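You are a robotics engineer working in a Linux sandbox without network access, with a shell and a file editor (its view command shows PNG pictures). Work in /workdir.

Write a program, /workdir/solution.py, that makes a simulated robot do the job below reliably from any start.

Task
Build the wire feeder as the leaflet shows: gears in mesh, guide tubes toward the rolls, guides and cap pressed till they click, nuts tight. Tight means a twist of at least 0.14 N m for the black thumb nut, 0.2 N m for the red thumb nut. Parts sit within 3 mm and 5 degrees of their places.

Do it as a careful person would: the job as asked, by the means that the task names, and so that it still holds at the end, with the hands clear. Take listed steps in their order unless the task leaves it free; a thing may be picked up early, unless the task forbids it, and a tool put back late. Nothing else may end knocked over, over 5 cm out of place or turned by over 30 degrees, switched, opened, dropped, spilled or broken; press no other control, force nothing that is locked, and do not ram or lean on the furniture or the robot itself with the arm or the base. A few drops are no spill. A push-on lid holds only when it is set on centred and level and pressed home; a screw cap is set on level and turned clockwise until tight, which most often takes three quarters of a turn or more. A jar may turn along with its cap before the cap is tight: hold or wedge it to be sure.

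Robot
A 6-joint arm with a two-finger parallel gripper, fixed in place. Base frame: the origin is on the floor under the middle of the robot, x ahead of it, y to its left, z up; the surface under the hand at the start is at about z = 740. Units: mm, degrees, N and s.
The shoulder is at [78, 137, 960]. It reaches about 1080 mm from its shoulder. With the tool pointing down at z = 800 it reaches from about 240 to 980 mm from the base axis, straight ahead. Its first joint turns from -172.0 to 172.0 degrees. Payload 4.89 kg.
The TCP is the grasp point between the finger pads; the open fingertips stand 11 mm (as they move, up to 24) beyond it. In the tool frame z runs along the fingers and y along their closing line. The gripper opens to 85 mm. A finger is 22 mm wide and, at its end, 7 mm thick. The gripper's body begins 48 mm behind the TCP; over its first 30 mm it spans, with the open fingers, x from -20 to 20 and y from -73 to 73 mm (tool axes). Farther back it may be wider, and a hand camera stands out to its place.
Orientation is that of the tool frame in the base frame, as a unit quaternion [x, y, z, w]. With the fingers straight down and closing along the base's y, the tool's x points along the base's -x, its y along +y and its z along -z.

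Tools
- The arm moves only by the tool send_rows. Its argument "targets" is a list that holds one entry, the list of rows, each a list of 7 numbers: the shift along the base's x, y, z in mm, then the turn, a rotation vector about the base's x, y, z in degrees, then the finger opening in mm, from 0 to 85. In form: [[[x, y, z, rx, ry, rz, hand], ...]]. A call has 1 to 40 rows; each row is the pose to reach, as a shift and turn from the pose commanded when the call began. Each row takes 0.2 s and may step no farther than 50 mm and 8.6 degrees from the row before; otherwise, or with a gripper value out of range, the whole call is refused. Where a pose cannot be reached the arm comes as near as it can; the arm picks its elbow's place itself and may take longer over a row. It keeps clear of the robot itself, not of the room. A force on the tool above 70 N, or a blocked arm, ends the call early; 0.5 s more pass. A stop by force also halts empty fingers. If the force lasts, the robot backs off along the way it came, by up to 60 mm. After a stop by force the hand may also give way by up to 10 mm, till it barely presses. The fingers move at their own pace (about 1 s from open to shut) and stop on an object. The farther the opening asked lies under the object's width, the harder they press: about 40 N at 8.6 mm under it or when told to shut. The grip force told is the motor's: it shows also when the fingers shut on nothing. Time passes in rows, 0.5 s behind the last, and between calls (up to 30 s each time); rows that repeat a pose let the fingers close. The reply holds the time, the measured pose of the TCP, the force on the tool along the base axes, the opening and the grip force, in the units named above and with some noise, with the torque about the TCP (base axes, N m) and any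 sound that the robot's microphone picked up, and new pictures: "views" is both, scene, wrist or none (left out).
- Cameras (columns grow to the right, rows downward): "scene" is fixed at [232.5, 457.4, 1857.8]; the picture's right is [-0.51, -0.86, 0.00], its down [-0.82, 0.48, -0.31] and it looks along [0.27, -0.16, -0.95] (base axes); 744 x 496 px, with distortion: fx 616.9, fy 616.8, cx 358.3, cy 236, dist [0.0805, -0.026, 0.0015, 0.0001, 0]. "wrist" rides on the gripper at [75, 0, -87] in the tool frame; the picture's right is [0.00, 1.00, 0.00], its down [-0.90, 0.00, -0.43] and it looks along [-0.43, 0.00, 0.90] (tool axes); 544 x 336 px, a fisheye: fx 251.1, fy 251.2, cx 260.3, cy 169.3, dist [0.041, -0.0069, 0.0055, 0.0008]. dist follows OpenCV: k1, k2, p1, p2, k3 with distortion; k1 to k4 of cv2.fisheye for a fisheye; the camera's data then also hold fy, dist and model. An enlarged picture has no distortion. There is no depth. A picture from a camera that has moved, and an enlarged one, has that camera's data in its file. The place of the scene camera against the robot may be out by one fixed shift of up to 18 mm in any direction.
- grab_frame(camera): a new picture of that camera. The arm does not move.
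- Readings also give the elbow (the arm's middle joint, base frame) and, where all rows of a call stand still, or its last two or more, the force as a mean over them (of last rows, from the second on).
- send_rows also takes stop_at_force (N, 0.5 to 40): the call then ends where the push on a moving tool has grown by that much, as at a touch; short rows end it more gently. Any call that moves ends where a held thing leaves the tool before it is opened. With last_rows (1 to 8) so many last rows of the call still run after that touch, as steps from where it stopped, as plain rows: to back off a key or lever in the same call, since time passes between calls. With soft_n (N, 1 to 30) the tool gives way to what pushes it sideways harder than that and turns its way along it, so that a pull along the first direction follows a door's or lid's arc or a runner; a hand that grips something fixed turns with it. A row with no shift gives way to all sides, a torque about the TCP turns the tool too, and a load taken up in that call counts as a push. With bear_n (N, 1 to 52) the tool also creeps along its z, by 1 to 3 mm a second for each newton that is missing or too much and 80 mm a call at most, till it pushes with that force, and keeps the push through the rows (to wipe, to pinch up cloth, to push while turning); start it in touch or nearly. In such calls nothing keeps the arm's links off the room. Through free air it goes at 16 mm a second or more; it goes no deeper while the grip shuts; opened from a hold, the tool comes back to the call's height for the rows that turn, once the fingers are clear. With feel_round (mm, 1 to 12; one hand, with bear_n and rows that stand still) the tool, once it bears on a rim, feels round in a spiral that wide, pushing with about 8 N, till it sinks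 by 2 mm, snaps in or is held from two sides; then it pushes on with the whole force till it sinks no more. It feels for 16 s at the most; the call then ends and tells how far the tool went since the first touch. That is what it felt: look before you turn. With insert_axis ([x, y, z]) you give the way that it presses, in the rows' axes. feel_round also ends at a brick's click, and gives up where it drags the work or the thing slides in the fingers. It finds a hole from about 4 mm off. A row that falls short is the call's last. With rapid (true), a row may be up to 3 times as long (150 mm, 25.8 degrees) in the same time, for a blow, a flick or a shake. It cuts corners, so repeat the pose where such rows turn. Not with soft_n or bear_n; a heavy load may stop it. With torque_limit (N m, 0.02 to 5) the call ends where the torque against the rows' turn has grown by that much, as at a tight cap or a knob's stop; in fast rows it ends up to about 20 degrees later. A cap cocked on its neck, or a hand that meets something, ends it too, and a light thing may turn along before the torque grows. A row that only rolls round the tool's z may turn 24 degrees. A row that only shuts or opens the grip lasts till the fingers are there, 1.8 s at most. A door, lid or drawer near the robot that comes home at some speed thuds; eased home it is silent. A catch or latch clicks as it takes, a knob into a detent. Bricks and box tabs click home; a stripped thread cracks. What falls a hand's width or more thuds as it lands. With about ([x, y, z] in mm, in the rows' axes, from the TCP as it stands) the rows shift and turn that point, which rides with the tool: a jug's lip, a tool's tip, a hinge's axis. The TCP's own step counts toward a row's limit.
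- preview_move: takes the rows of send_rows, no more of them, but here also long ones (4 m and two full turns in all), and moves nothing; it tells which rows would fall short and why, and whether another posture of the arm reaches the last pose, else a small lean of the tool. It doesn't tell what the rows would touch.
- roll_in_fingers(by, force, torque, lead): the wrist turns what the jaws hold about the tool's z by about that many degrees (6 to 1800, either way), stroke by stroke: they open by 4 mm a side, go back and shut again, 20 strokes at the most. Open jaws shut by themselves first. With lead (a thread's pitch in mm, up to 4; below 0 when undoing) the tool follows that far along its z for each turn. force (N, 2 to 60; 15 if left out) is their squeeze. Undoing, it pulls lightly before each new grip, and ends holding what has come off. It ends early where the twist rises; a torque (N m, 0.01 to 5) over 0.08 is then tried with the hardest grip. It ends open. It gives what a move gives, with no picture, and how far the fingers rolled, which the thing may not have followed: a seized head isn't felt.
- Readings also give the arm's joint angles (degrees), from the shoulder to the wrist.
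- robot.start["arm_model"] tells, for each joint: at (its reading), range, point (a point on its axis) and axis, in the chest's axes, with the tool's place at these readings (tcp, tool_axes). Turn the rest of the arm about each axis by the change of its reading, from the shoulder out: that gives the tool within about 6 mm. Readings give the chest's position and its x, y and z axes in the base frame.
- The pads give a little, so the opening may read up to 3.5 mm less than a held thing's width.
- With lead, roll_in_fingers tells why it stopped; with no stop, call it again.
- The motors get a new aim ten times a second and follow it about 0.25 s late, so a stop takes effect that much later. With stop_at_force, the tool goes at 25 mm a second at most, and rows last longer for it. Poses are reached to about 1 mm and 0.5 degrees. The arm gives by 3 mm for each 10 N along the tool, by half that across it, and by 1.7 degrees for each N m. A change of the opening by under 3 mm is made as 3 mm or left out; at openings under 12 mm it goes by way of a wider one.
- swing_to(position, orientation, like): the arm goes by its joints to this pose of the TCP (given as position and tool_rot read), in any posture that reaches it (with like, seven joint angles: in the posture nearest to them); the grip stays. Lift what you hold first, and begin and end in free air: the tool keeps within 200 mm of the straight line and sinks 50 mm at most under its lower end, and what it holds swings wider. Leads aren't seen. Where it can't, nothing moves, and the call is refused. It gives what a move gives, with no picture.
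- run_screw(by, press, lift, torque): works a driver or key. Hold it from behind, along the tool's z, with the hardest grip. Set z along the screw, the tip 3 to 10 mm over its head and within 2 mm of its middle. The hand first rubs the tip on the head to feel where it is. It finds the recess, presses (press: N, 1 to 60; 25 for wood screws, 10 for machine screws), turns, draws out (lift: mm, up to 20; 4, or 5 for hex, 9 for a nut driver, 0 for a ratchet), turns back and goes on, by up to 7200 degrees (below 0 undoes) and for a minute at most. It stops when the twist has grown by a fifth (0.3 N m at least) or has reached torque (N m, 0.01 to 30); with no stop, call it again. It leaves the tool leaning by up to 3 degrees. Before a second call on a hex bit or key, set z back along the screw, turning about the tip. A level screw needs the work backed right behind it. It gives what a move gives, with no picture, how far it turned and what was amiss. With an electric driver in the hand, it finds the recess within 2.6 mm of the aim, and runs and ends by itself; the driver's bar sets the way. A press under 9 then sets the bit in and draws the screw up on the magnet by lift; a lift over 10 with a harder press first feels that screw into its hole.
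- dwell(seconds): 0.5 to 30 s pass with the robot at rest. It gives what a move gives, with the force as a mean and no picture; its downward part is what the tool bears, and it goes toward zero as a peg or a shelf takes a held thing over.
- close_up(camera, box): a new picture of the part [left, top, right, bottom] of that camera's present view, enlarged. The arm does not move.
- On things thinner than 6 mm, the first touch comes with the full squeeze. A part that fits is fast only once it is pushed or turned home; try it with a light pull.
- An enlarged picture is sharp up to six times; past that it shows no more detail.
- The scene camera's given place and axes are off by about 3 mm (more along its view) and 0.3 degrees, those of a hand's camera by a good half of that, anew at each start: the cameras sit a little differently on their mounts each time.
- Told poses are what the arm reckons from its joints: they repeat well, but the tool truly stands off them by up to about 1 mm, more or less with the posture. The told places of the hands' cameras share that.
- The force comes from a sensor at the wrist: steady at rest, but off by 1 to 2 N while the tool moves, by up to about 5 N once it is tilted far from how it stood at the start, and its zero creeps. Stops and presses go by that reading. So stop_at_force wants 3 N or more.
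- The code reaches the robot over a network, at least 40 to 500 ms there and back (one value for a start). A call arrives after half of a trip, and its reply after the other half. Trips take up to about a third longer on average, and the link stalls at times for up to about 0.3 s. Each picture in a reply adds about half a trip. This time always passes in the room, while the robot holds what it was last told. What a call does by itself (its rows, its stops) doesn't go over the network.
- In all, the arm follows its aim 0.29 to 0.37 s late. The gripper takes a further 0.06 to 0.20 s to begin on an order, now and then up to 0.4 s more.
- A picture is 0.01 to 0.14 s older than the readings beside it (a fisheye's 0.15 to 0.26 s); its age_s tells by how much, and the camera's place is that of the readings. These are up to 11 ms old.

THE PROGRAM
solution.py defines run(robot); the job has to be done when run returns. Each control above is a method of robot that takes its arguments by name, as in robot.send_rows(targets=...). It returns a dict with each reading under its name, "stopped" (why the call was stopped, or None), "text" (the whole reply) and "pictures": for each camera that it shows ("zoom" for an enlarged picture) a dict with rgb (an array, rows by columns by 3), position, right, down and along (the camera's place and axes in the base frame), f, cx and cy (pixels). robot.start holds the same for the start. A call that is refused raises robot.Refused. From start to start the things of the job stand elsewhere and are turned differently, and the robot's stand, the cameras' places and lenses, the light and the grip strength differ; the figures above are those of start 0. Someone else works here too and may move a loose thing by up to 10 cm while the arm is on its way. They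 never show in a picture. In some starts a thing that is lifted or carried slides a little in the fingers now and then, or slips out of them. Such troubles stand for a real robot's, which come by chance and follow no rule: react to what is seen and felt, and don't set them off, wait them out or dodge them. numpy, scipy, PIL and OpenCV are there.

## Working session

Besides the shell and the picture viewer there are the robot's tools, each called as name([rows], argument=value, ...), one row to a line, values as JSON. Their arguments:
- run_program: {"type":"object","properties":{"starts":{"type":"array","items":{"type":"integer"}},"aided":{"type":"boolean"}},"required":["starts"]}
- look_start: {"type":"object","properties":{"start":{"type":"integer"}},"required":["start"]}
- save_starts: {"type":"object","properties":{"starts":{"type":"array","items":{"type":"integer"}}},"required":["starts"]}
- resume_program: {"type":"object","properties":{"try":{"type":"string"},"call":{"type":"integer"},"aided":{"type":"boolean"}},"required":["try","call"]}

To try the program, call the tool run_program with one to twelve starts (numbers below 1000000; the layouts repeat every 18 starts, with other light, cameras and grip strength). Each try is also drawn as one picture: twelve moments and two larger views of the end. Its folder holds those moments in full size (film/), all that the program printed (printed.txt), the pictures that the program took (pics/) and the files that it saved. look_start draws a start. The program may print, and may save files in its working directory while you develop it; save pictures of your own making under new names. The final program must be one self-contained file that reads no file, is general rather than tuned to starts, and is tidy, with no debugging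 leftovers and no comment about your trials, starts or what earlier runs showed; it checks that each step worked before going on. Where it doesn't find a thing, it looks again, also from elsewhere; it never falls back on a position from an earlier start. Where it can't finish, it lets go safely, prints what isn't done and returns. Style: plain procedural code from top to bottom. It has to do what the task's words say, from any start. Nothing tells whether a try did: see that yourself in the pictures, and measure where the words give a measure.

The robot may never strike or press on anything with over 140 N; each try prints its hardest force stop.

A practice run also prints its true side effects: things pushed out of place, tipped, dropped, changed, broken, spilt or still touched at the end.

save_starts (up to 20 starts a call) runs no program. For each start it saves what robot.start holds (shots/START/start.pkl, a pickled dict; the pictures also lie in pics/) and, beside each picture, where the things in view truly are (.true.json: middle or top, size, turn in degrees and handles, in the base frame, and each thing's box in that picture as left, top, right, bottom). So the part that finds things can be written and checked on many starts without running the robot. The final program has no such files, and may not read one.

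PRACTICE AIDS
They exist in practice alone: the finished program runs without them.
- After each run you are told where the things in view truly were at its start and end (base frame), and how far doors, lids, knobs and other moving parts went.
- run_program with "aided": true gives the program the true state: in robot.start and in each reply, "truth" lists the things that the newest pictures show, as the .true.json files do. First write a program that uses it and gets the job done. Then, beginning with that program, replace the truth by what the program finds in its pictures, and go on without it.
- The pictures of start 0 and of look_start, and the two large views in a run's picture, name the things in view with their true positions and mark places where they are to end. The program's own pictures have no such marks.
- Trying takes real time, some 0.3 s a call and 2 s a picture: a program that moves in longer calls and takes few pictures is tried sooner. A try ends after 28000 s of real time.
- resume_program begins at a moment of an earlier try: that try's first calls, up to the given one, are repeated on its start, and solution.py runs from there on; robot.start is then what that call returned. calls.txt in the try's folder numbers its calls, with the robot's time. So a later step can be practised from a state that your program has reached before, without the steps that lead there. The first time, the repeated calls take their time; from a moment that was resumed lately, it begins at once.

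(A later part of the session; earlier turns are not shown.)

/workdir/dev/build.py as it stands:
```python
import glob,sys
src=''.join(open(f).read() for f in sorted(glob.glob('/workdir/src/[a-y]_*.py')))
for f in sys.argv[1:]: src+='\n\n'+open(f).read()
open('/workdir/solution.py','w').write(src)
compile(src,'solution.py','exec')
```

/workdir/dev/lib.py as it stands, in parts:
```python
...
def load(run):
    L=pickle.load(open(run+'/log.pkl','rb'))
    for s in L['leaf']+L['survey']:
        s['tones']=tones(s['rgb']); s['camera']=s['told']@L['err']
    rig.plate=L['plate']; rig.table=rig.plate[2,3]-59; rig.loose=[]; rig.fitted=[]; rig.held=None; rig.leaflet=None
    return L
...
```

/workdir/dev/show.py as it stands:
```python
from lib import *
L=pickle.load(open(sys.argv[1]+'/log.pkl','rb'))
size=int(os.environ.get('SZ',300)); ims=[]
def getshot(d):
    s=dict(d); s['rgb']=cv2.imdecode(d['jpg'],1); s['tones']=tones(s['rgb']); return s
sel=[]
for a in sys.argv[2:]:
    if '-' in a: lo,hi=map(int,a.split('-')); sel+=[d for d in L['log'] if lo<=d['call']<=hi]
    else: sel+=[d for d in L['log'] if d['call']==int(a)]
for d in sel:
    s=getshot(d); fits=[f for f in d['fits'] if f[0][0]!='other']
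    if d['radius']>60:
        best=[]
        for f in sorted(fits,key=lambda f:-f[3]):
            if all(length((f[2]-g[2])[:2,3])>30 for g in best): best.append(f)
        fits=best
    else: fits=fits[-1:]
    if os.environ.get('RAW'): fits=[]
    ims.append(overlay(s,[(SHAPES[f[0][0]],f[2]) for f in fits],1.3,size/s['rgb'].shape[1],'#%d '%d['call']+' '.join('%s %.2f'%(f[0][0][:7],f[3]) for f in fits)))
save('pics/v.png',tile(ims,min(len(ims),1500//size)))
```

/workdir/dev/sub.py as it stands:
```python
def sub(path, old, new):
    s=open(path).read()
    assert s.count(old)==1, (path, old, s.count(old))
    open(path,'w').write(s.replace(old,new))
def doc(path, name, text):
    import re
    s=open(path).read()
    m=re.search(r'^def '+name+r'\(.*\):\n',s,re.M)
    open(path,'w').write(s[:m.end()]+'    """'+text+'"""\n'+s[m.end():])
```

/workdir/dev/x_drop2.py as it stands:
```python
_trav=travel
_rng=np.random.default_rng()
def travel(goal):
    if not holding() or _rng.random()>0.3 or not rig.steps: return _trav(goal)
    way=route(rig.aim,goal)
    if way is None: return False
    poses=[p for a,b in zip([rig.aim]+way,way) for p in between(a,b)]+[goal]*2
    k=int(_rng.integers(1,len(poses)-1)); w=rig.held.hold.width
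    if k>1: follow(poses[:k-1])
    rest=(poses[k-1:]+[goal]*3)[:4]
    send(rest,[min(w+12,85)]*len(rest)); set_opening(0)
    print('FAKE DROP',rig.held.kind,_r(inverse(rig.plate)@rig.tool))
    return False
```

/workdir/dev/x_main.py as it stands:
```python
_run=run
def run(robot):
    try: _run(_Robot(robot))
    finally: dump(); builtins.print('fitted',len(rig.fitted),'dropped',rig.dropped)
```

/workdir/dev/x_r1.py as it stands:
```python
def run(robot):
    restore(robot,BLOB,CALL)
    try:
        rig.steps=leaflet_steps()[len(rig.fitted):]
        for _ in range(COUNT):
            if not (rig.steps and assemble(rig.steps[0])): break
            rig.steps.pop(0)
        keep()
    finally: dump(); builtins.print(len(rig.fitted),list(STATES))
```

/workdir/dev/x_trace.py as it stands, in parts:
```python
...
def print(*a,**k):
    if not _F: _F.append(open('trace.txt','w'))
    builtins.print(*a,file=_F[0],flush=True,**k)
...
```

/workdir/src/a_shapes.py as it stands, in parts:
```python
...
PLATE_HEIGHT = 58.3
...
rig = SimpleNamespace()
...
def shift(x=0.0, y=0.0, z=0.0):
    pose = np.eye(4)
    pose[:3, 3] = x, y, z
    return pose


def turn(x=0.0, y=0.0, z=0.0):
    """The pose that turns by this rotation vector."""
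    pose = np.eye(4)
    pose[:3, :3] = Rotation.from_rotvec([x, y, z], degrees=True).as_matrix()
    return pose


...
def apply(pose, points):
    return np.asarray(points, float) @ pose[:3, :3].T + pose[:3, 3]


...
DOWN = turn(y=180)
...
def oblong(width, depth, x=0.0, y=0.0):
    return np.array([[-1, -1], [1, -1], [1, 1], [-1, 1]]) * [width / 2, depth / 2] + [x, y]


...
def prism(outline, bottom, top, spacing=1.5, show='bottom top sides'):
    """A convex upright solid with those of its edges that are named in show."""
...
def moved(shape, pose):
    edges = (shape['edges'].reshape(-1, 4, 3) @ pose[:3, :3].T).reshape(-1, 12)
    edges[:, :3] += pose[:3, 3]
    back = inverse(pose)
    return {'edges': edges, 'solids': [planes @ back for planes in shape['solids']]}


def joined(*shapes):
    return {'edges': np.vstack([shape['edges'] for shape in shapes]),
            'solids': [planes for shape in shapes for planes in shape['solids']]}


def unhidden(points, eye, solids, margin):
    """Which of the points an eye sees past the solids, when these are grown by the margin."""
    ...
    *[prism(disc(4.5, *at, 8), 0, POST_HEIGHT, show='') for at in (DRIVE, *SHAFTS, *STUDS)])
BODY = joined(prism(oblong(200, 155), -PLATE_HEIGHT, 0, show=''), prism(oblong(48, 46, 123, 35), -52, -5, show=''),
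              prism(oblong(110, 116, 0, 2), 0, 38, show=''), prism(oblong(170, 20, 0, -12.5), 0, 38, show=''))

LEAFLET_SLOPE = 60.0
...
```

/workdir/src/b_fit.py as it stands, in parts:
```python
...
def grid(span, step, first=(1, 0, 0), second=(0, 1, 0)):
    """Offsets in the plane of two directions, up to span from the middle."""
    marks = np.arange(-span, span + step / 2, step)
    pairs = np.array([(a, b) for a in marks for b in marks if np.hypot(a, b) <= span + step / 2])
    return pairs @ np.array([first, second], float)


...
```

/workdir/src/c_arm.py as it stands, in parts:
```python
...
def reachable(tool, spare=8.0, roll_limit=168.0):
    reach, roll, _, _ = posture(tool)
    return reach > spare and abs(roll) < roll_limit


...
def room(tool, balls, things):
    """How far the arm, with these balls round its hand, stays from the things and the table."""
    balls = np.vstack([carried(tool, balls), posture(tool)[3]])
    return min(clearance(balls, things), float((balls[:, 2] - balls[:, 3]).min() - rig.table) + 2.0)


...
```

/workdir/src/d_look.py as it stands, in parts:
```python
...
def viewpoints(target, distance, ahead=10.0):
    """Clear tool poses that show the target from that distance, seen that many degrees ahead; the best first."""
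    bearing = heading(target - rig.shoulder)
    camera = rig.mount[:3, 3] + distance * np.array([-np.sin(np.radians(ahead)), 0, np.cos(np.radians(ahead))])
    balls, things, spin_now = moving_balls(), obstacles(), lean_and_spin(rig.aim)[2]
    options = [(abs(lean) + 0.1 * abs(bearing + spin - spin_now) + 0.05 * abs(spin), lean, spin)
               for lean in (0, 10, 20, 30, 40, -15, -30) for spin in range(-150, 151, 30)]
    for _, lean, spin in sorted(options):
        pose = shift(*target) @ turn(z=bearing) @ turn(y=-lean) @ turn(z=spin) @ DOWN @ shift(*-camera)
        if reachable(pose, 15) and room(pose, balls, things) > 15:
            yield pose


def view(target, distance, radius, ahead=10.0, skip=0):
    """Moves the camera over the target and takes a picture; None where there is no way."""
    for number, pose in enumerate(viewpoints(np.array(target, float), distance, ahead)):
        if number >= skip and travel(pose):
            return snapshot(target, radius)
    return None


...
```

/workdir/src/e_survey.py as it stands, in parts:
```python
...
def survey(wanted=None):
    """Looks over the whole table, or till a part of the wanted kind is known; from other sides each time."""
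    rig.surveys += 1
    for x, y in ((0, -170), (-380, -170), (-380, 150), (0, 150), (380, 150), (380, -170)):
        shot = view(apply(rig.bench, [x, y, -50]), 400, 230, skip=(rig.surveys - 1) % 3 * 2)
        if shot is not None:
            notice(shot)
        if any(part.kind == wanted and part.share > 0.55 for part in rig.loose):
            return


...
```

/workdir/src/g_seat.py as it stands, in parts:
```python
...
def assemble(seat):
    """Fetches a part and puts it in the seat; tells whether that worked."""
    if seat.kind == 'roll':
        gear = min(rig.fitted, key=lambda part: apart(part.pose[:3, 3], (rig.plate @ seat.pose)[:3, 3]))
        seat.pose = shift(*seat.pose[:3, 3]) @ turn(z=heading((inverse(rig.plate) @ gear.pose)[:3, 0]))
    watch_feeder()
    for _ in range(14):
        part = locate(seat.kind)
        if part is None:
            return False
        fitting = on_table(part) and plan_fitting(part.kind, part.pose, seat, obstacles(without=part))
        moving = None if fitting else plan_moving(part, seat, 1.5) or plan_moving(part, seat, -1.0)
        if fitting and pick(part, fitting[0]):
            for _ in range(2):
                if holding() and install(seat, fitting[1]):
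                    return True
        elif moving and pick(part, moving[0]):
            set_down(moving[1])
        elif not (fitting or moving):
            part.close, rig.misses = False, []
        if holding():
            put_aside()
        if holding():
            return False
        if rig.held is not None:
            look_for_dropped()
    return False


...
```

View /workdir/pics/v.png

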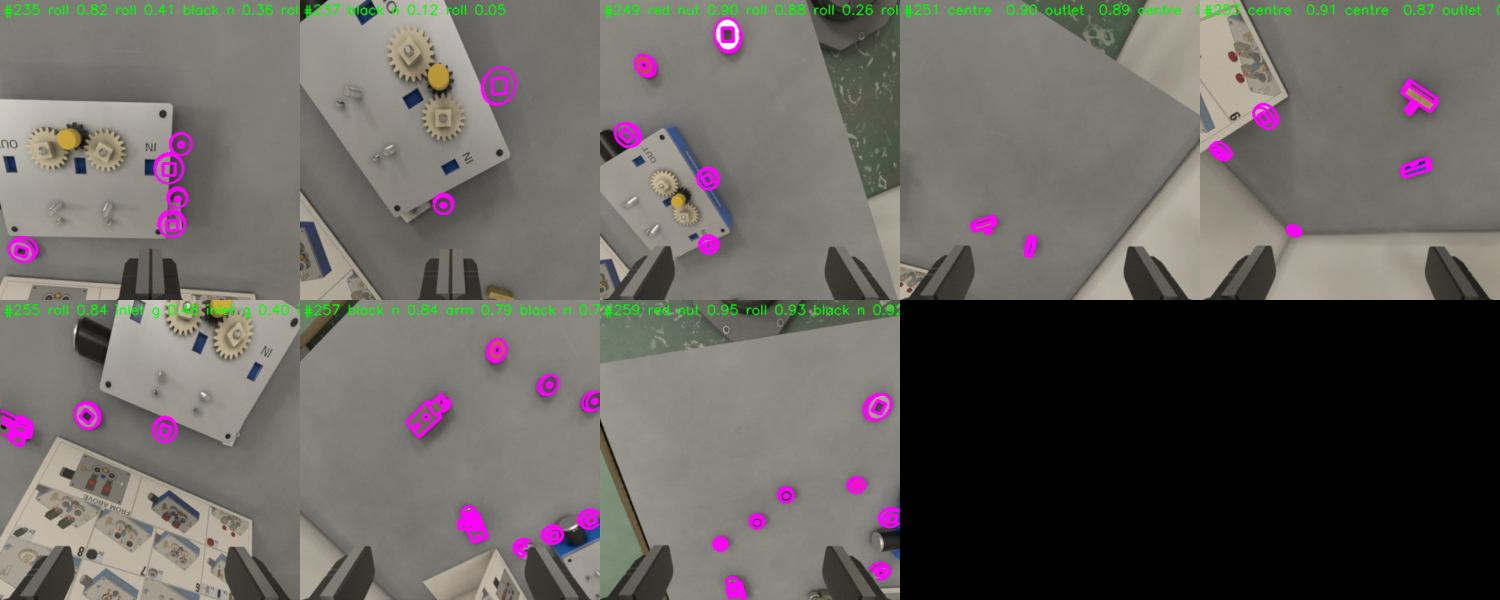

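View /workdir/runs/042_start99/film.png

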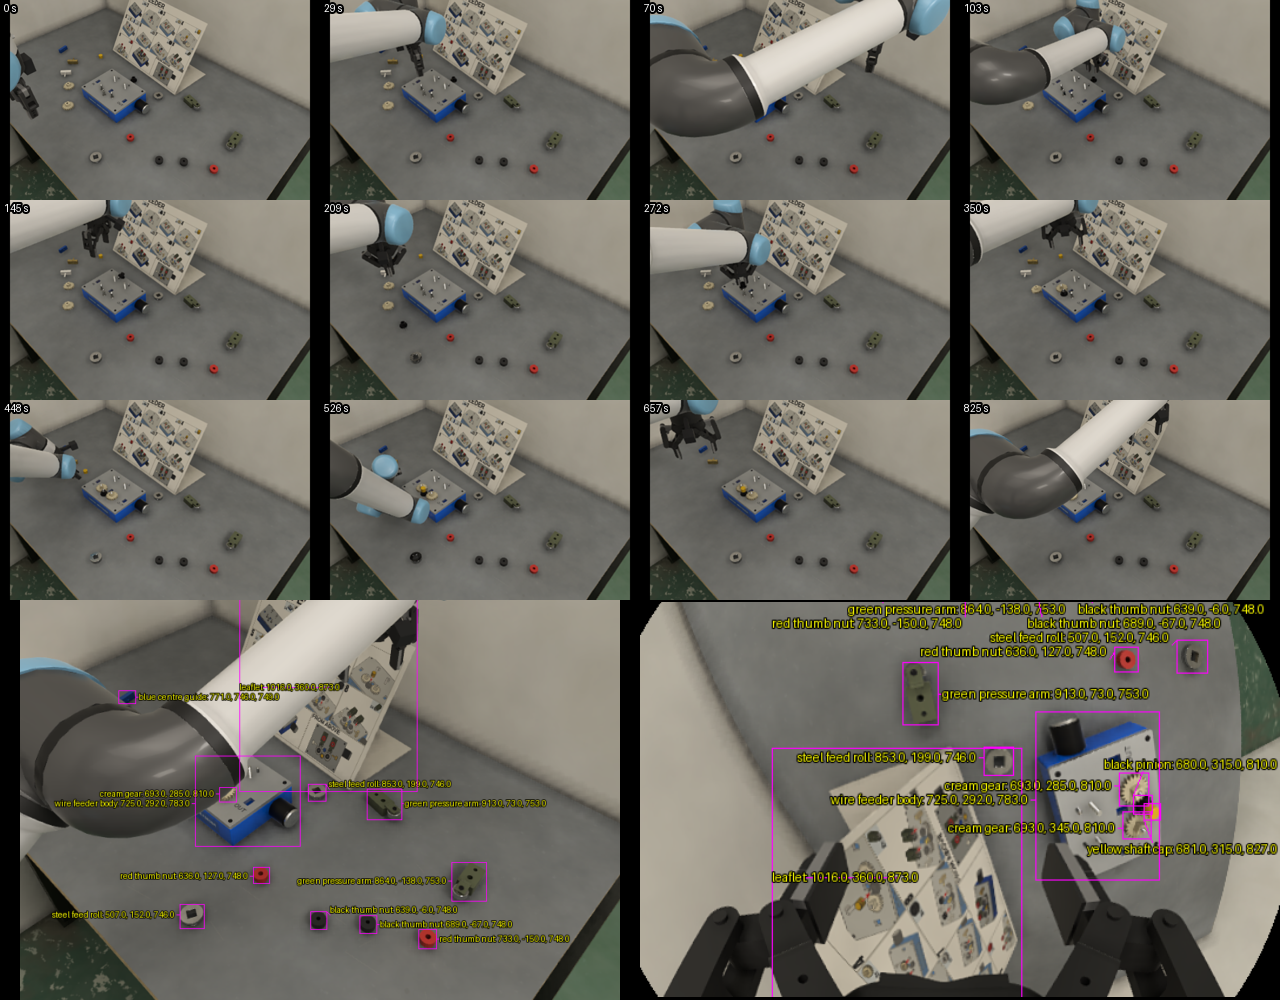

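```bash
cd /workdir && python3 - <<'EOF'
import sys; sys.path.insert(0,'dev')
from sub import *
sub('src/d_look.py','''    options = [(abs(lean) + 0.1 * abs(bearing + spin - spin_now) + 0.05 * abs(spin), lean, spin)
               for lean in (0, 10, 20, 30, 40, -15, -30) for spin in range(-150, 151, 30)]
    for _, lean, spin in sorted(options):
        pose = shift(*target) @ turn(z=bearing) @ turn(y=-lean) @ turn(z=spin) @ DOWN @ shift(*-camera)
        if reachable(pose, 15) and room(pose, balls, things) > 15:
''','''    housing = [] if rig.plate is None else moved(HOUSING, rig.plate)['solids']
    options = []
    for lean in (0, 10, 20, 30, 40, -15, -30):
        for spin in range(-150, 151, 30):
            pose = shift(*target) @ turn(z=bearing) @ turn(y=-lean) @ turn(z=spin) @ DOWN @ shift(*-camera)
            seen = unhidden(target + grid(20, 5), (pose @ rig.mount)[:3, 3], housing, -1).mean()
            options.append((abs(lean) + 0.1 * abs(bearing + spin - spin_now) + 0.05 * abs(spin) - 150 * seen, pose))
    for _, pose in sorted(options, key=lambda option: option[0]):
        if reachable(pose, 15) and room(pose, balls, things) > 15:
''')
sub('src/a_shapes.py','''BODY = joined(prism(oblong(200, 155), -PLATE_HEIGHT, 0, show=''), prism(oblong(48, 46, 123, 35), -52, -5, show=''),
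              prism(oblong(110, 116, 0, 2), 0, 38, show=''), prism(oblong(170, 20, 0, -12.5), 0, 38, show=''))
''','''HOUSING = joined(prism(oblong(200, 155), -PLATE_HEIGHT, 0, show=''), prism(oblong(48, 46, 123, 35), -52, -5, show=''))
BODY = joined(HOUSING, prism(oblong(110, 116, 0, 2), 0, 38, show=''), prism(oblong(170, 20, 0, -12.5), 0, 38, show=''))
''')
sub('src/e_survey.py','''    """Looks over the whole table, or till a part of the wanted kind is known; from other sides each time."""
    rig.surveys += 1
    for x, y in ((0, -170), (-380, -170), (-380, 150), (0, 150), (380, 150), (380, -170)):
        shot = view(apply(rig.bench, [x, y, -50]), 400, 230, skip=(rig.surveys - 1) % 3 * 2)
''','''    """Looks over the whole table, from other sides each time; for a wanted kind, till one of it is known."""
    rig.surveys += 1
    areas = ((0, -170), (-380, -170), (-380, 150), (0, 150), (380, 150), (380, -170))
    walls = ((-112, 0), (0, -90), (112, -10), (0, 90)) if wanted else ()
    views = [(apply(rig.bench, [x, y, -50]), 400, 230) for x, y in areas]
    views += [(apply(rig.plate, [x, y, -50]), 280, 125) for x, y in walls]
    for target, distance, radius in views:
        shot = view(target, distance, radius, skip=(rig.surveys - 1) % 3 * 2)
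''')
sub('src/g_seat.py','for _ in range(14):\n        part = locate','for _ in range(24):\n        part = locate')
EOF
python3 -c "
import pickle;print(list(pickle.load(open('runs/042_start99/log.pkl','rb'))['states']))"; python3 dev/resume.py 042_start99 247 dev/x_r1.py 1
```

```text
[33, 56, 78, 95, 112, 138, 156, 173, 191, 204, 221, 247]
```

resume_program(try="042_start99", call=247)

```text
start 99: the program ran to its end; ended at 838 s after 72 calls; force stops 0; side effects: none; picture: runs/043_start99/film.png
truly, at the start (base frame, mm): black pinion middle [853.0, 343.0, 750.0], turned 143.0 degrees; cream gear middle [643.0, 509.0, 750.0], turned -6.0 degrees; steel feed roll middle [507.0, 152.0, 746.0], turned -118.0 degrees; green pressure arm middle [864.0, -138.0, 753.0], turned -85.0 degrees; cream gear middle [577.0, 416.0, 750.0], turned 168.0 degrees; steel feed roll middle [853.0, 199.0, 746.0], turned -110.0 degrees; green pressure arm middle [913.0, 73.0, 753.0], turned -11.0 degrees; black thumb nut middle [639.0, -6.0, 748.0], turned 149.0 degrees; red thumb nut middle [636.0, 127.0, 748.0], turned -57.0 degrees; black thumb nut middle [689.0, -67.0, 748.0], turned 81.0 degrees; red thumb nut middle [733.0, -150.0, 748.0], turned 151.0 degrees; white inlet guide middle [675.0, 579.0, 749.0], turned -133.0 degrees; blue centre guide middle [771.0, 746.0, 749.0], turned -78.0 degrees; brass outlet guide middle [754.0, 638.0, 749.0], turned -138.0 degrees; yellow shaft cap middle [861.0, 575.0, 747.0], turned -137.0 degrees; wire feeder body middle [725.0, 292.0, 783.0], turned -90.0 degrees
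truly, at the end (base frame, mm): black pinion middle [680.0, 315.0, 810.0], turned 180.0 degrees; cream gear middle [693.0, 285.0, 810.0], turned 10.0 degrees; steel feed roll middle [507.0, 152.0, 746.0], turned -118.0 degrees; green pressure arm middle [864.0, -138.0, 753.0], turned -85.0 degrees; cream gear middle [693.0, 345.0, 810.0], turned 152.0 degrees; steel feed roll middle [853.0, 199.0, 746.0], turned -110.0 degrees; green pressure arm middle [913.0, 73.0, 753.0], turned -11.0 degrees; black thumb nut middle [639.0, -6.0, 748.0], turned 149.0 degrees; red thumb nut middle [636.0, 127.0, 748.0], turned -57.0 degrees; black thumb nut middle [689.0, -67.0, 748.0], turned 81.0 degrees; red thumb nut middle [733.0, -150.0, 748.0], turned 151.0 degrees; white inlet guide middle [712.0, 382.0, 812.0], turned -91.0 degrees; blue centre guide middle [771.0, 746.0, 749.0], turned -78.0 degrees; brass outlet guide middle [754.0, 638.0, 749.0], turned -138.0 degrees; yellow shaft cap middle [680.0, 315.0, 827.0], turned -149.0 degrees; wire feeder body middle [724.0, 292.0, 783.0], turned -90.0 degrees
5 [249, 290, 302, 319]
```

```bash
cd /workdir && cut -c1-170 runs/043_start99/trace.txt | head -24; cat dev/x_opt.py; sed -i 's/_rng.random()>0.3/_rng.random()>0.2/' dev/x_drop2.py; python3 dev/build.py dev/x_trace.py dev/x_drop2.py dev/x_main.py
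```

```text
resume offset P(0.0 0.1 0.2|-0.2 0.3 -0.1)
    plate P(0.0 0.1 -0.0|-0.0 -0.0 -0.0) share 0.94
#269 t703   survey  -> None cpu46
#278 t724    any_pose  -> <kind=inlet guide pose=P(811.5 432.6 746.3|5.7 -90.0 5.1) share=0.88 close=True lead=0.15> cpu70
#278 t724   inspect (<kind=black nut pose=P(779.4 426.3 740.1|0.0 0.0 0.0) share=0.38 close=False lead=0.15>) -> None cpu74
#278 t724  locate (inlet guide) -> <kind=inlet guide pose=P(811.5 432.6 746.3|5.7 -90.0 5.1) share=0.88 close=True lead=0.15> cpu119
#278 t724  plan_moving  -> (<width=44 risk=10.29>,P(705.0 502.3 745.9|15.7 -89.0 15.7)) 
#284 t769  pick  -> True 
    grip change [0.0 -0.3 0.5] [-0.0 -0.0 0.0] shares 0.93 0.93 0.95 gap 44.1 N 38.9 
   #288 send_rows {'stop_at_force': 4.0} [-186.0 -41.2 -29.3] F [0.5, 1.1, 0.6] M [-0.12, 0.03, -0.03] gap 44.1 | stopped in row 9: force
#290 t778  set_down  -> True 
#290 t778  locate (inlet guide) -> <kind=inlet guide pose=P(705.0 502.3 745.9|15.7 -89.0 15.7) share=1.00 close=True lead=0.15> 
#290 t778  plan_moving  -> (<width=18 risk=10.29>,P(684.3 494.8 740.1|0.0 0.0 140.0)) 
#295 t790  pick  -> True 
    grip change [0.0 0.2 0.2] [0.0 0.0 -0.5] shares 0.85 0.85 0.97 gap 18.1 N 39.9 
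   #300 send_rows {'stop_at_force': 4.0} [-192.6 -55.1 -30.2] F [1.5, 4.0, 1.1] M [-0.34, 0.08, -0.38] gap 18.1 | stopped in row 9: force
#302 t803  set_down  -> True 
#302 t803  locate (inlet guide) -> <kind=inlet guide pose=P(684.3 494.8 740.1|0.0 0.0 140.0) share=1.00 close=True lead=0.15> 
#309 t821  pick  -> True 
    plate P(0.1 -0.2 0.0|-0.0 -0.0 -0.0) share 0.96
    grip change [0.0 -0.2 0.7] [-0.0 0.0 -1.0] shares 0.80 0.80 0.91 gap 12.0 N 39.9 
   #315 send_rows {'stop_at_force': 5.0} [-78.1 -12.3 47.0] F [-0.5, 0.1, 0.6] M [0.01, -0.06, 0.01] gap 12.0 | stopped in row 6: force
#315 t831   ease_in  -> True 
   #316 send_rows {'bear_n': 26} [-78.2 -12.1 45.8] F [-4.3, -0.4, 25.0] M [-0.05, 0.12, 0.03] gap 12.0 | mean force: [-3.87, -0.49, 22.47] / heard: snap
SEED=None; DROPS=set(range(15)); COUNT=15
```

run_program(starts=[108,110,113,115,116,118,121,125])

```text
start 108: the program ran to its end; ended at 684 s after 170 calls; force stops 0; side effects: none; picture: runs/044_start108/film.png
truly, at the start (base frame, mm): black pinion middle [804.0, 604.0, 750.0], turned 52.0 degrees; cream gear middle [620.0, 616.0, 750.0], turned -106.0 degrees; steel feed roll middle [608.0, -204.0, 746.0], turned -121.0 degrees; green pressure arm middle [421.0, 332.0, 753.0], turned 131.0 degrees; cream gear middle [738.0, 672.0, 750.0], turned 175.0 degrees; steel feed roll middle [709.0, 233.0, 746.0], turned 50.0 degrees; green pressure arm middle [461.0, -26.0, 753.0], turned -45.0 degrees; black thumb nut middle [615.0, 40.0, 748.0], turned 142.0 degrees; red thumb nut middle [536.0, 123.0, 748.0], turned 148.0 degrees; black thumb nut middle [541.0, -76.0, 748.0], turned 150.0 degrees; red thumb nut middle [420.0, 86.0, 748.0], turned 170.0 degrees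; white inlet guide middle [433.0, 441.0, 749.0], turned 125.0 degrees; blue centre guide middle [459.0, 692.0, 749.0], turned -159.0 degrees; brass outlet guide middle [596.0, 489.0, 749.0], turned 119.0 degrees; yellow shaft cap middle [521.0, 460.0, 747.0], turned -13.0 degrees; wire feeder body middle [575.0, 292.0, 783.0], turned -90.0 degrees
truly, at the end (base frame, mm): black pinion middle [857.0, 595.0, 750.0], turned 58.0 degrees; cream gear middle [620.0, 616.0, 750.0], turned -106.0 degrees; steel feed roll middle [608.0, -204.0, 746.0], turned -121.0 degrees; green pressure arm middle [421.0, 332.0, 753.0], turned 131.0 degrees; cream gear middle [738.0, 672.0, 750.0], turned 175.0 degrees; steel feed roll middle [709.0, 233.0, 746.0], turned 50.0 degrees; green pressure arm middle [461.0, -26.0, 753.0], turned -45.0 degrees; black thumb nut middle [615.0, 40.0, 748.0], turned 142.0 degrees; black thumb nut middle [541.0, -76.0, 748.0], turned 150.0 degrees; white inlet guide middle [433.0, 441.0, 749.0], turned 125.0 degrees; blue centre guide middle [459.0, 692.0, 749.0], turned -159.0 degrees; brass outlet guide middle [596.0, 489.0, 749.0], turned 119.0 degrees; yellow shaft cap middle [521.0, 460.0, 747.0], turned -13.0 degrees; leaflet middle [866.0, 346.0, 873.0], turned -85.0 degrees; wire feeder body middle [575.0, 292.0, 783.0], turned -90.0 degrees
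fitted 0 dropped set()

start 110: the program ran to its end; ended at 1920 s after 729 calls; force stops 0; side effects: none; picture: runs/044_start110/film.png
truly, at the start (base frame, mm): black pinion middle [515.0, 766.0, 750.0], turned 141.0 degrees; cream gear middle [565.0, 566.0, 750.0], turned -160.0 degrees; steel feed roll middle [871.0, -58.0, 746.0], turned 40.0 degrees; green pressure arm middle [663.0, -242.0, 753.0], turned 19.0 degrees; cream gear middle [652.0, 521.0, 750.0], turned 178.0 degrees; steel feed roll middle [695.0, 57.0, 746.0], turned -147.0 degrees; green pressure arm middle [469.0, -160.0, 753.0], turned 146.0 degrees; black thumb nut middle [653.0, -98.0, 748.0], turned -133.0 degrees; red thumb nut middle [712.0, -81.0, 748.0], turned 63.0 degrees; black thumb nut middle [736.0, -15.0, 748.0], turned 13.0 degrees; red thumb nut middle [603.0, 13.0, 748.0], turned 169.0 degrees; white inlet guide middle [534.0, 147.0, 749.0], turned 173.0 degrees; blue centre guide middle [796.0, 415.0, 749.0], turned 91.0 degrees; brass outlet guide middle [802.0, 602.0, 749.0], turned 48.0 degrees; yellow shaft cap middle [632.0, 456.0, 747.0], turned 3.0 degrees; wire feeder body middle [675.0, 242.0, 783.0], turned -90.0 degrees
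truly, at the end (base frame, mm): black pinion middle [630.0, 265.0, 810.0], turned 90.0 degrees; cream gear middle [643.0, 235.0, 810.0], turned 137.0 degrees; steel feed roll middle [643.0, 294.0, 814.0], turned 63.0 degrees; green pressure arm middle [700.0, 235.0, 811.0], turned -91.0 degrees; cream gear middle [643.0, 295.0, 810.0], turned 153.0 degrees; steel feed roll middle [643.0, 234.0, 814.0], turned -133.0 degrees; green pressure arm middle [700.0, 295.0, 811.0], turned -89.0 degrees; black thumb nut middle [643.0, 235.0, 829.0], turned -156.0 degrees; red thumb nut middle [708.0, 295.0, 828.0], turned 30.0 degrees; black thumb nut middle [643.0, 295.0, 829.0], turned -57.0 degrees; red thumb nut middle [708.0, 235.0, 828.0], turned 92.0 degrees; white inlet guide middle [662.0, 332.0, 812.0], turned -92.0 degrees; blue centre guide middle [662.0, 265.0, 812.0], turned -90.0 degrees; brass outlet guide middle [662.0, 198.0, 812.0], turned -90.0 degrees; yellow shaft cap middle [630.0, 265.0, 827.0], turned -12.0 degrees; wire feeder body middle [674.0, 242.0, 783.0], turned -90.0 degrees
fitted 15 dropped {'outlet guide', 'red nut', 'gear'}

start 113: the program ran to its end; ended at 1605 s after 654 calls; force stops 0; side effects: none; picture: runs/044_start113/film.png
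truly, at the start (base frame, mm): black pinion middle [827.0, 533.0, 750.0], turned -84.0 degrees; cream gear middle [582.0, 492.0, 750.0], turned 156.0 degrees; steel feed roll middle [635.0, -101.0, 746.0], turned -110.0 degrees; green pressure arm middle [600.0, -277.0, 753.0], turned -97.0 degrees; cream gear middle [745.0, 385.0, 750.0], turned 19.0 degrees; steel feed roll middle [408.0, -149.0, 746.0], turned 180.0 degrees; green pressure arm middle [543.0, -166.0, 753.0], turned 90.0 degrees; black thumb nut middle [794.0, -104.0, 748.0], turned 141.0 degrees; red thumb nut middle [464.0, 214.0, 748.0], turned -180.0 degrees; black thumb nut middle [419.0, 0.0, 748.0], turned 3.0 degrees; red thumb nut middle [369.0, -36.0, 748.0], turned 87.0 degrees; white inlet guide middle [532.0, 652.0, 749.0], turned -116.0 degrees; blue centre guide middle [657.0, 540.0, 749.0], turned 116.0 degrees; brass outlet guide middle [710.0, 618.0, 749.0], turned 10.0 degrees; yellow shaft cap middle [686.0, 384.0, 747.0], turned -32.0 degrees; wire feeder body middle [625.0, 192.0, 783.0], turned -90.0 degrees
truly, at the end (base frame, mm): black pinion middle [580.0, 215.0, 810.0], turned -91.0 degrees; cream gear middle [593.0, 185.0, 810.0], turned 118.0 degrees; steel feed roll middle [593.0, 245.0, 814.0], turned -46.0 degrees; green pressure arm middle [650.0, 185.0, 811.0], turned -90.0 degrees; cream gear middle [593.0, 245.0, 810.0], turned 44.0 degrees; steel feed roll middle [593.0, 184.0, 814.0], turned -152.0 degrees; green pressure arm middle [650.0, 245.0, 811.0], turned -90.0 degrees; black thumb nut middle [593.0, 185.0, 829.0], turned 152.0 degrees; red thumb nut middle [658.0, 245.0, 828.0], turned 25.0 degrees; black thumb nut middle [593.0, 245.0, 829.0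], turned -71.0 degrees; red thumb nut middle [658.0, 185.0, 828.0], turned 60.0 degrees; white inlet guide middle [612.0, 282.0, 812.0], turned -91.0 degrees; blue centre guide middle [612.0, 215.0, 812.0], turned 91.0 degrees; brass outlet guide middle [612.0, 148.0, 812.0], turned -90.0 degrees; yellow shaft cap middle [580.0, 215.0, 827.0], turned -47.0 degrees; wire feeder body middle [624.0, 192.0, 783.0], turned -90.0 degrees
fitted 15 dropped {'inlet guide', 'roll', 'black nut', 'red nut'}

start 115: the program ran to its end; ended at 964 s after 298 calls; force stops 0; side effects: none; picture: runs/044_start115/film.png
truly, at the start (base frame, mm): black pinion middle [506.0, 486.0, 750.0], turned -139.0 degrees; cream gear middle [702.0, 767.0, 750.0], turned 27.0 degrees; steel feed roll middle [593.0, -35.0, 746.0], turned -29.0 degrees; green pressure arm middle [705.0, -44.0, 753.0], turned 15.0 degrees; cream gear middle [814.0, 533.0, 750.0], turned -115.0 degrees; steel feed roll middle [802.0, -76.0, 746.0], turned -81.0 degrees; green pressure arm middle [734.0, 53.0, 753.0], turned 164.0 degrees; black thumb nut middle [904.0, -16.0, 748.0], turned 111.0 degrees; red thumb nut middle [803.0, 33.0, 748.0], turned -6.0 degrees; black thumb nut middle [534.0, 231.0, 748.0], turned -161.0 degrees; red thumb nut middle [935.0, 50.0, 748.0], turned -15.0 degrees; white inlet guide middle [606.0, 402.0, 749.0], turned -97.0 degrees; blue centre guide middle [559.0, 304.0, 749.0], turned -57.0 degrees; brass outlet guide middle [737.0, 510.0, 749.0], turned -122.0 degrees; yellow shaft cap middle [646.0, 559.0, 747.0], turned 137.0 degrees; wire feeder body middle [725.0, 242.0, 783.0], turned -90.0 degrees
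truly, at the end (base frame, mm): black pinion middle [680.0, 265.0, 810.0], turned 180.0 degrees; cream gear middle [693.0, 235.0, 810.0], turned -44.0 degrees; steel feed roll middle [593.0, -35.0, 746.0], turned -29.0 degrees; green pressure arm middle [705.0, -44.0, 753.0], turned 15.0 degrees; cream gear middle [693.0, 295.0, 810.0], turned -118.0 degrees; steel feed roll middle [802.0, -76.0, 746.0], turned -81.0 degrees; green pressure arm middle [734.0, 53.0, 753.0], turned 164.0 degrees; black thumb nut middle [904.0, -16.0, 748.0], turned 111.0 degrees; red thumb nut middle [803.0, 33.0, 748.0], turned -6.0 degrees; black thumb nut middle [534.0, 231.0, 748.0], turned -161.0 degrees; red thumb nut middle [935.0, 50.0, 748.0], turned -15.0 degrees; white inlet guide middle [606.0, 402.0, 749.0], turned -97.0 degrees; blue centre guide middle [559.0, 304.0, 749.0], turned -57.0 degrees; brass outlet guide middle [737.0, 510.0, 749.0], turned -122.0 degrees; yellow shaft cap middle [646.0, 385.0, 749.0], turned 148.0 degrees; wire feeder body middle [725.0, 242.0, 783.0], turned -90.0 degrees
fitted 3 dropped {'cap', 'gear'}

start 116: the program ran to its end; ended at 1975 s after 757 calls; force stops 0; side effects: none; picture: runs/044_start116/film.png
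truly, at the start (base frame, mm): black pinion middle [462.0, 291.0, 750.0], turned -43.0 degrees; cream gear middle [719.0, 631.0, 750.0], turned 40.0 degrees; steel feed roll middle [755.0, 225.0, 746.0], turned 175.0 degrees; green pressure arm middle [436.0, 181.0, 753.0], turned 53.0 degrees; cream gear middle [549.0, 438.0, 750.0], turned -85.0 degrees; steel feed roll middle [439.0, -142.0, 746.0], turned 119.0 degrees; green pressure arm middle [744.0, 98.0, 753.0], turned 166.0 degrees; black thumb nut middle [628.0, -259.0, 748.0], turned 145.0 degrees; red thumb nut middle [529.0, -218.0, 748.0], turned -70.0 degrees; black thumb nut middle [812.0, -72.0, 748.0], turned 134.0 degrees; red thumb nut middle [573.0, -47.0, 748.0], turned 28.0 degrees; white inlet guide middle [684.0, 450.0, 749.0], turned 147.0 degrees; blue centre guide middle [623.0, 418.0, 749.0], turned 180.0 degrees; brass outlet guide middle [430.0, 638.0, 749.0], turned 176.0 degrees; yellow shaft cap middle [416.0, 430.0, 747.0], turned -96.0 degrees
truly, at the end (base frame, mm): black pinion middle [580.0, 265.0, 810.0], turned 0.0 degrees; cream gear middle [593.0, 235.0, 810.0], turned -44.0 degrees; steel feed roll middle [593.0, 235.0, 814.0], turned -133.0 degrees; green pressure arm middle [649.0, 295.0, 811.0], turned -89.0 degrees; cream gear middle [593.0, 295.0, 810.0], turned -118.0 degrees; steel feed roll middle [593.0, 295.0, 814.0], turned -118.0 degrees; green pressure arm middle [649.0, 235.0, 811.0], turned -90.0 degrees; black thumb nut middle [593.0, 235.0, 829.0], turned -151.0 degrees; red thumb nut middle [658.0, 235.0, 828.0], turned 173.0 degrees; black thumb nut middle [593.0, 295.0, 829.0], turned 61.0 degrees; red thumb nut middle [658.0, 295.0, 828.0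], turned -91.0 degrees; white inlet guide middle [612.0, 332.0, 812.0], turned -91.0 degrees; blue centre guide middle [612.0, 265.0, 812.0], turned -90.0 degrees; brass outlet guide middle [612.0, 198.0, 812.0], turned -90.0 degrees; yellow shaft cap middle [580.0, 265.0, 827.0], turned -114.0 degrees; wire feeder body middle [624.0, 242.0, 783.0], turned -90.0 degrees
fitted 15 dropped {'gear', 'inlet guide', 'centre guide', 'red nut', 'black nut'}

start 118: the program ran to its end; ended at 1869 s after 667 calls; force stops 0; side effects: none; picture: runs/044_start118/film.png
truly, at the start (base frame, mm): black pinion middle [835.0, 133.0, 750.0], turned -65.0 degrees; cream gear middle [722.0, 496.0, 750.0], turned 139.0 degrees; steel feed roll middle [544.0, -165.0, 746.0], turned -167.0 degrees; green pressure arm middle [723.0, -105.0, 753.0], turned -76.0 degrees; cream gear middle [608.0, 569.0, 750.0], turned 144.0 degrees; steel feed roll middle [617.0, -83.0, 746.0], turned 116.0 degrees; green pressure arm middle [630.0, -260.0, 753.0], turned -66.0 degrees; black thumb nut middle [666.0, -18.0, 748.0], turned -74.0 degrees; red thumb nut middle [809.0, -313.0, 748.0], turned 99.0 degrees; black thumb nut middle [560.0, -2.0, 748.0], turned -120.0 degrees; red thumb nut middle [917.0, -54.0, 748.0], turned -102.0 degrees; white inlet guide middle [853.0, 603.0, 749.0], turned -29.0 degrees; blue centre guide middle [584.0, 415.0, 749.0], turned 158.0 degrees; brass outlet guide middle [685.0, 348.0, 749.0], turned -48.0 degrees; yellow shaft cap middle [756.0, 372.0, 747.0], turned 39.0 degrees
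truly, at the end (base frame, mm): black pinion middle [680.0, 165.0, 810.0], turned 1.0 degrees; cream gear middle [693.0, 195.0, 810.0], turned 134.0 degrees; steel feed roll middle [693.0, 135.0, 814.0], turned -152.0 degrees; green pressure arm middle [750.0, 195.0, 811.0], turned -89.0 degrees; cream gear middle [693.0, 135.0, 810.0], turned 118.0 degrees; steel feed roll middle [694.0, 195.0, 814.0], turned 134.0 degrees; green pressure arm middle [750.0, 135.0, 811.0], turned -89.0 degrees; black thumb nut middle [693.0, 195.0, 829.0], turned -145.0 degrees; red thumb nut middle [758.0, 135.0, 828.0], turned -26.0 degrees; black thumb nut middle [693.0, 135.0, 829.0], turned 171.0 degrees; red thumb nut middle [758.0, 195.0, 828.0], turned 95.0 degrees; white inlet guide middle [712.0, 232.0, 812.0], turned -91.0 degrees; blue centre guide middle [712.0, 165.0, 812.0], turned 89.0 degrees; brass outlet guide middle [712.0, 98.0, 812.0], turned -90.0 degrees; yellow shaft cap middle [680.0, 165.0, 827.0], turned 25.0 degrees; wire feeder body middle [724.0, 142.0, 783.0], turned -90.0 degrees
fitted 15 dropped {'outlet guide', 'centre guide', 'arm', 'inlet guide'}

start 121: the program ran to its end; ended at 1849 s after 708 calls; force stops 0; side effects: none; picture: runs/044_start121/film.png
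truly, at the start (base frame, mm): black pinion middle [801.0, 217.0, 750.0], turned -119.0 degrees; cream gear middle [585.0, 648.0, 750.0], turned -147.0 degrees; steel feed roll middle [863.0, -105.0, 746.0], turned 131.0 degrees; green pressure arm middle [659.0, 39.0, 753.0], turned -113.0 degrees; cream gear middle [667.0, 656.0, 750.0], turned -90.0 degrees; steel feed roll middle [546.0, -47.0, 746.0], turned 132.0 degrees; green pressure arm middle [567.0, -139.0, 753.0], turned -117.0 degrees; black thumb nut middle [615.0, -233.0, 748.0], turned 124.0 degrees; red thumb nut middle [532.0, 14.0, 748.0], turned -159.0 degrees; black thumb nut middle [863.0, 34.0, 748.0], turned -5.0 degrees; red thumb nut middle [564.0, 70.0, 748.0], turned -77.0 degrees; white inlet guide middle [721.0, 478.0, 749.0], turned 58.0 degrees; blue centre guide middle [632.0, 526.0, 749.0], turned 49.0 degrees; brass outlet guide middle [512.0, 458.0, 749.0], turned 89.0 degrees; yellow shaft cap middle [785.0, 646.0, 747.0], turned 77.0 degrees
truly, at the end (base frame, mm): black pinion middle [630.0, 265.0, 810.0], turned -88.0 degrees; cream gear middle [643.0, 235.0, 810.0], turned 136.0 degrees; steel feed roll middle [643.0, 295.0, 814.0], turned -118.0 degrees; green pressure arm middle [700.0, 295.0, 811.0], turned -89.0 degrees; cream gear middle [643.0, 295.0, 810.0], turned -119.0 degrees; steel feed roll middle [643.0, 235.0, 814.0], turned -134.0 degrees; green pressure arm middle [700.0, 234.0, 811.0], turned -88.0 degrees; black thumb nut middle [643.0, 295.0, 829.0], turned 84.0 degrees; red thumb nut middle [708.0, 235.0, 828.0], turned 112.0 degrees; black thumb nut middle [643.0, 235.0, 829.0], turned 32.0 degrees; red thumb nut middle [708.0, 295.0, 828.0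], turned 146.0 degrees; white inlet guide middle [661.0, 332.0, 812.0], turned -91.0 degrees; blue centre guide middle [662.0, 265.0, 812.0], turned 90.0 degrees; brass outlet guide middle [662.0, 198.0, 812.0], turned -90.0 degrees; yellow shaft cap middle [630.0, 265.0, 827.0], turned 77.0 degrees; wire feeder body middle [674.0, 242.0, 783.0], turned -90.0 degrees
fitted 15 dropped {'roll', 'pinion', 'outlet guide', 'arm', 'black nut'}

start 125: the program ran to its end; ended at 1864 s after 635 calls; force stops 0; side effects: none; picture: runs/044_start125/film.png
truly, at the start (base frame, mm): black pinion middle [588.0, 507.0, 750.0], turned -58.0 degrees; cream gear middle [688.0, 351.0, 750.0], turned -61.0 degrees; steel feed roll middle [439.0, 51.0, 746.0], turned 17.0 degrees; green pressure arm middle [768.0, -88.0, 753.0], turned -108.0 degrees; cream gear middle [430.0, 135.0, 750.0], turned -84.0 degrees; steel feed roll middle [546.0, -112.0, 746.0], turned -23.0 degrees; green pressure arm middle [513.0, -299.0, 753.0], turned -1.0 degrees; black thumb nut middle [497.0, -190.0, 748.0], turned -143.0 degrees; red thumb nut middle [622.0, -35.0, 748.0], turned -108.0 degrees; black thumb nut middle [618.0, -182.0, 748.0], turned -163.0 degrees; red thumb nut middle [351.0, -278.0, 748.0], turned 13.0 degrees; white inlet guide middle [692.0, 544.0, 749.0], turned -57.0 degrees; blue centre guide middle [508.0, 321.0, 749.0], turned -46.0 degrees; brass outlet guide middle [657.0, 654.0, 749.0], turned -137.0 degrees; yellow shaft cap middle [629.0, 340.0, 747.0], turned -149.0 degrees; wire feeder body middle [575.0, 142.0, 783.0], turned -90.0 degrees
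truly, at the end (base frame, mm): black pinion middle [530.0, 165.0, 810.0], turned -88.0 degrees; cream gear middle [543.0, 135.0, 810.0], turned -135.0 degrees; steel feed roll middle [543.0, 195.0, 814.0], turned -137.0 degrees; green pressure arm middle [600.0, 195.0, 811.0], turned -89.0 degrees; cream gear middle [543.0, 195.0, 810.0], turned -46.0 degrees; steel feed roll middle [543.0, 135.0, 814.0], turned 45.0 degrees; green pressure arm middle [600.0, 135.0, 811.0], turned -90.0 degrees; black thumb nut middle [543.0, 135.0, 829.0], turned 164.0 degrees; red thumb nut middle [608.0, 195.0, 828.0], turned 150.0 degrees; black thumb nut middle [543.0, 195.0, 829.0], turned 144.0 degrees; red thumb nut middle [608.0, 135.0, 828.0], turned -78.0 degrees; white inlet guide middle [562.0, 232.0, 812.0], turned -90.0 degrees; blue centre guide middle [562.0, 165.0, 812.0], turned -90.0 degrees; brass outlet guide middle [562.0, 98.0, 812.0], turned -90.0 degrees; yellow shaft cap middle [530.0, 165.0, 827.0], turned -164.0 degrees; wire feeder body middle [574.0, 142.0, 783.0], turned -90.0 degrees
fitted 15 dropped {'centre guide', 'roll', 'inlet guide'}
```

```bash
cd /workdir && cut -c1-170 runs/044_start108/trace.txt | sed 's/kind=//; s/ lead=0.15//' | head -26; echo; n=$(grep -n "FAKE DROP" runs/044_start115/trace.txt | tail -1 | cut -d: -f1); tail -n +$((n-2)) runs/044_start115/trace.txt | sed 's/kind=//; s/ lead=0.15//' | cut -c1-170 | head -14;  grep -c "FAKE DROP" runs/044*/trace.txt | cut -d: -f2 | tr '\n' ' '
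```

```text
#2 t2 find_feeder  -> True 
#4 t5 find_leaflet  -> True 
#19 t34 calibrate  -> True 
calib P(574.2 315.0 797.3|0.1 0.0 -90.0) P(0.3 -0.8 0.0|-0.1 -0.2 0.2) [0.1 1.0 1.5] P(75.1 -0.0 -86.1|-20.0 -19.9 88.4)
#31 t98 survey  -> None cpu50
    plate P(-0.0 -0.0 0.0|0.0 -0.0 -0.0) share 0.89
#35 t114   inspect (<pinion pose=P(803.2 603.8 739.0|0.0 0.0 51.5) share=0.59 close=False>) -> None 
#39 t126   look_round  -> None cpu8
#41 t133   inspect (<arm pose=P(414.9 327.0 739.0|0.0 0.0 131.2) share=0.61 close=False>) -> None cpu3
#43 t140   inspect (<arm pose=P(466.2 -20.9 739.0|0.0 0.0 -44.4) share=0.61 close=False>) -> None cpu3
#45 t148   inspect (<roll pose=P(708.7 233.9 739.0|0.0 0.0 48.6) share=0.72 close=False>) -> None 
#47 t155   inspect (<black nut pose=P(803.5 602.1 739.0|0.0 0.0 0.0) share=0.75 close=False>) -> None 
#47 t155  locate (pinion) -> <pinion pose=P(803.7 603.8 739.0|0.0 0.0 51.9) share=0.73 close=True> cpu20
#47 t155  plan_moving  -> (<width=16 risk=4.50>,P(514.2 595.0 739.0|0.0 0.0 80.0)) 
#49 t160  pick  -> False 
#51 t163   inspect (<pinion pose=P(803.7 603.8 739.0|0.0 0.0 51.9) share=0.73 close=False>) -> None 
#55 t175   look_round  -> None cpu8
#55 t175  locate (pinion) -> <pinion pose=P(857.3 595.3 739.0|0.0 0.0 58.1) share=0.71 close=True> cpu10
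#55 t175  plan_moving  -> None 
#55 t175  plan_moving  -> None 
#57 t182   inspect (<pinion pose=P(857.3 595.3 739.0|0.0 0.0 58.1) share=0.71 close=False>) -> None 
#61 t190   look_round  -> None cpu3
#63 t197   inspect (<pinion pose=P(857.5 594.9 739.0|0.0 0.0 58.0) share=0.66 close=False>) -> None 
#67 t206   look_round  -> None 
#69 t212   inspect (<pinion pose=P(857.5 594.4 739.0|0.0 0.0 58.8) share=0.67 close=False>) -> None 
#73 t219   look_round  -> None cpu3

#131 t312  locate (cap) -> <cap pose=P(654.7 399.1 740.0|0.0 0.0 0.0) share=0.67 close=True> cpu4
#137 t330  pick  -> True 
FAKE DROP cap P(-95.3 -62.2 71.6|177.9 26.9 -0.2)
#139 t334  install  -> False 
The cap slipped out of the fingers.
#144 t353   look_round  -> None cpu19
#153 t380    any_pose  -> None cpu10
#153 t380   search_feeder  -> None cpu11
#153 t380  look_for_dropped  -> None cpu30
#155 t393   inspect (<cap pose=P(642.8 379.0 749.0|-46.0 81.2 46.0) share=0.79 close=False>) -> None 
#159 t410   look_round  -> None cpu18
#161 t423   inspect (<cap pose=P(642.5 378.9 749.0|-45.7 81.3 45.7) share=0.77 close=False>) -> None cpu4
#165 t440   look_round  -> None cpu19
#167 t454   inspect (<cap pose=P(642.0 378.1 749.0|-45.8 81.3 45.8) share=0.74 close=False>) -> None cpu3
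0 6 6 3 11 5 7 5 
```

```bash
cd /workdir && python3 dev/show.py runs/044_start108 35-61; cp pics/v.png pics/v108.png; python3 dev/show.py runs/044_start115 155-173; cut -c1-150 runs/044_start108/trace.txt | sed 's/kind=//; s/ lead=0.15//' | tail -8; cut -c1-150 runs/044_start115/trace.txt | sed 's/kind=//; s/ lead=0.15//' | tail -7; grep -o "leaflet.*" runs/044_start108/trace.txt | head -2; python3 -c "
import pickle,numpy as np;np.set_printoptions(precision=1,suppress=True);r=pickle.load(open('runs/044_start108/log.pkl','rb'))['rig'];print(np.linalg.inv(r['leaflet'])@[857.3,595.3,739,1])"
```

```text
#160 t648   survey  -> None cpu72
#162 t656   inspect (<roll pose=P(520.3 460.3 739.0|0.0 0.0 15.4) share=0.14 close=False>) -> None cpu6
#164 t666   inspect (<roll pose=P(482.8 -8.0 739.0|0.0 0.0 44.9) share=0.51 close=False>) -> None 
#167 t676   inspect (<black nut pose=P(854.0 594.4 739.0|0.0 0.0 0.0) share=0.64 close=False>) -> None 
#169 t680   inspect (<gear pose=P(738.0 672.5 739.0|0.0 0.0 85.0) share=0.70 close=False>) -> None 
#169 t680  locate (pinion) -> None cpu277
#169 t680 assemble  -> False cpu309
Not fitted: pinion, gear, gear, cap, inlet guide, centre guide, outlet guide, roll, roll, black nut, black nut, arm, arm, red nut, red nut
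#287 t925   inspect (<cap pose=P(649.9 391.0 749.0|91.2 51.9 -91.2) share=0.88 close=False>) -> None 
#291 t936   look_round  -> None cpu9
#293 t944   inspect (<cap pose=P(642.4 378.6 749.0|-45.9 81.2 45.9) share=0.75 close=False>) -> None 
#297 t956   look_round  -> None cpu10
#297 t956  locate (cap) -> None cpu372
#297 t956 assemble  -> False cpu426
Not fitted: cap, inlet guide, centre guide, outlet guide, roll, roll, black nut, black nut, arm, arm, red nut, red nut
leaflet  -> True 
[-247.6  110.    -3.1    1. ]
```

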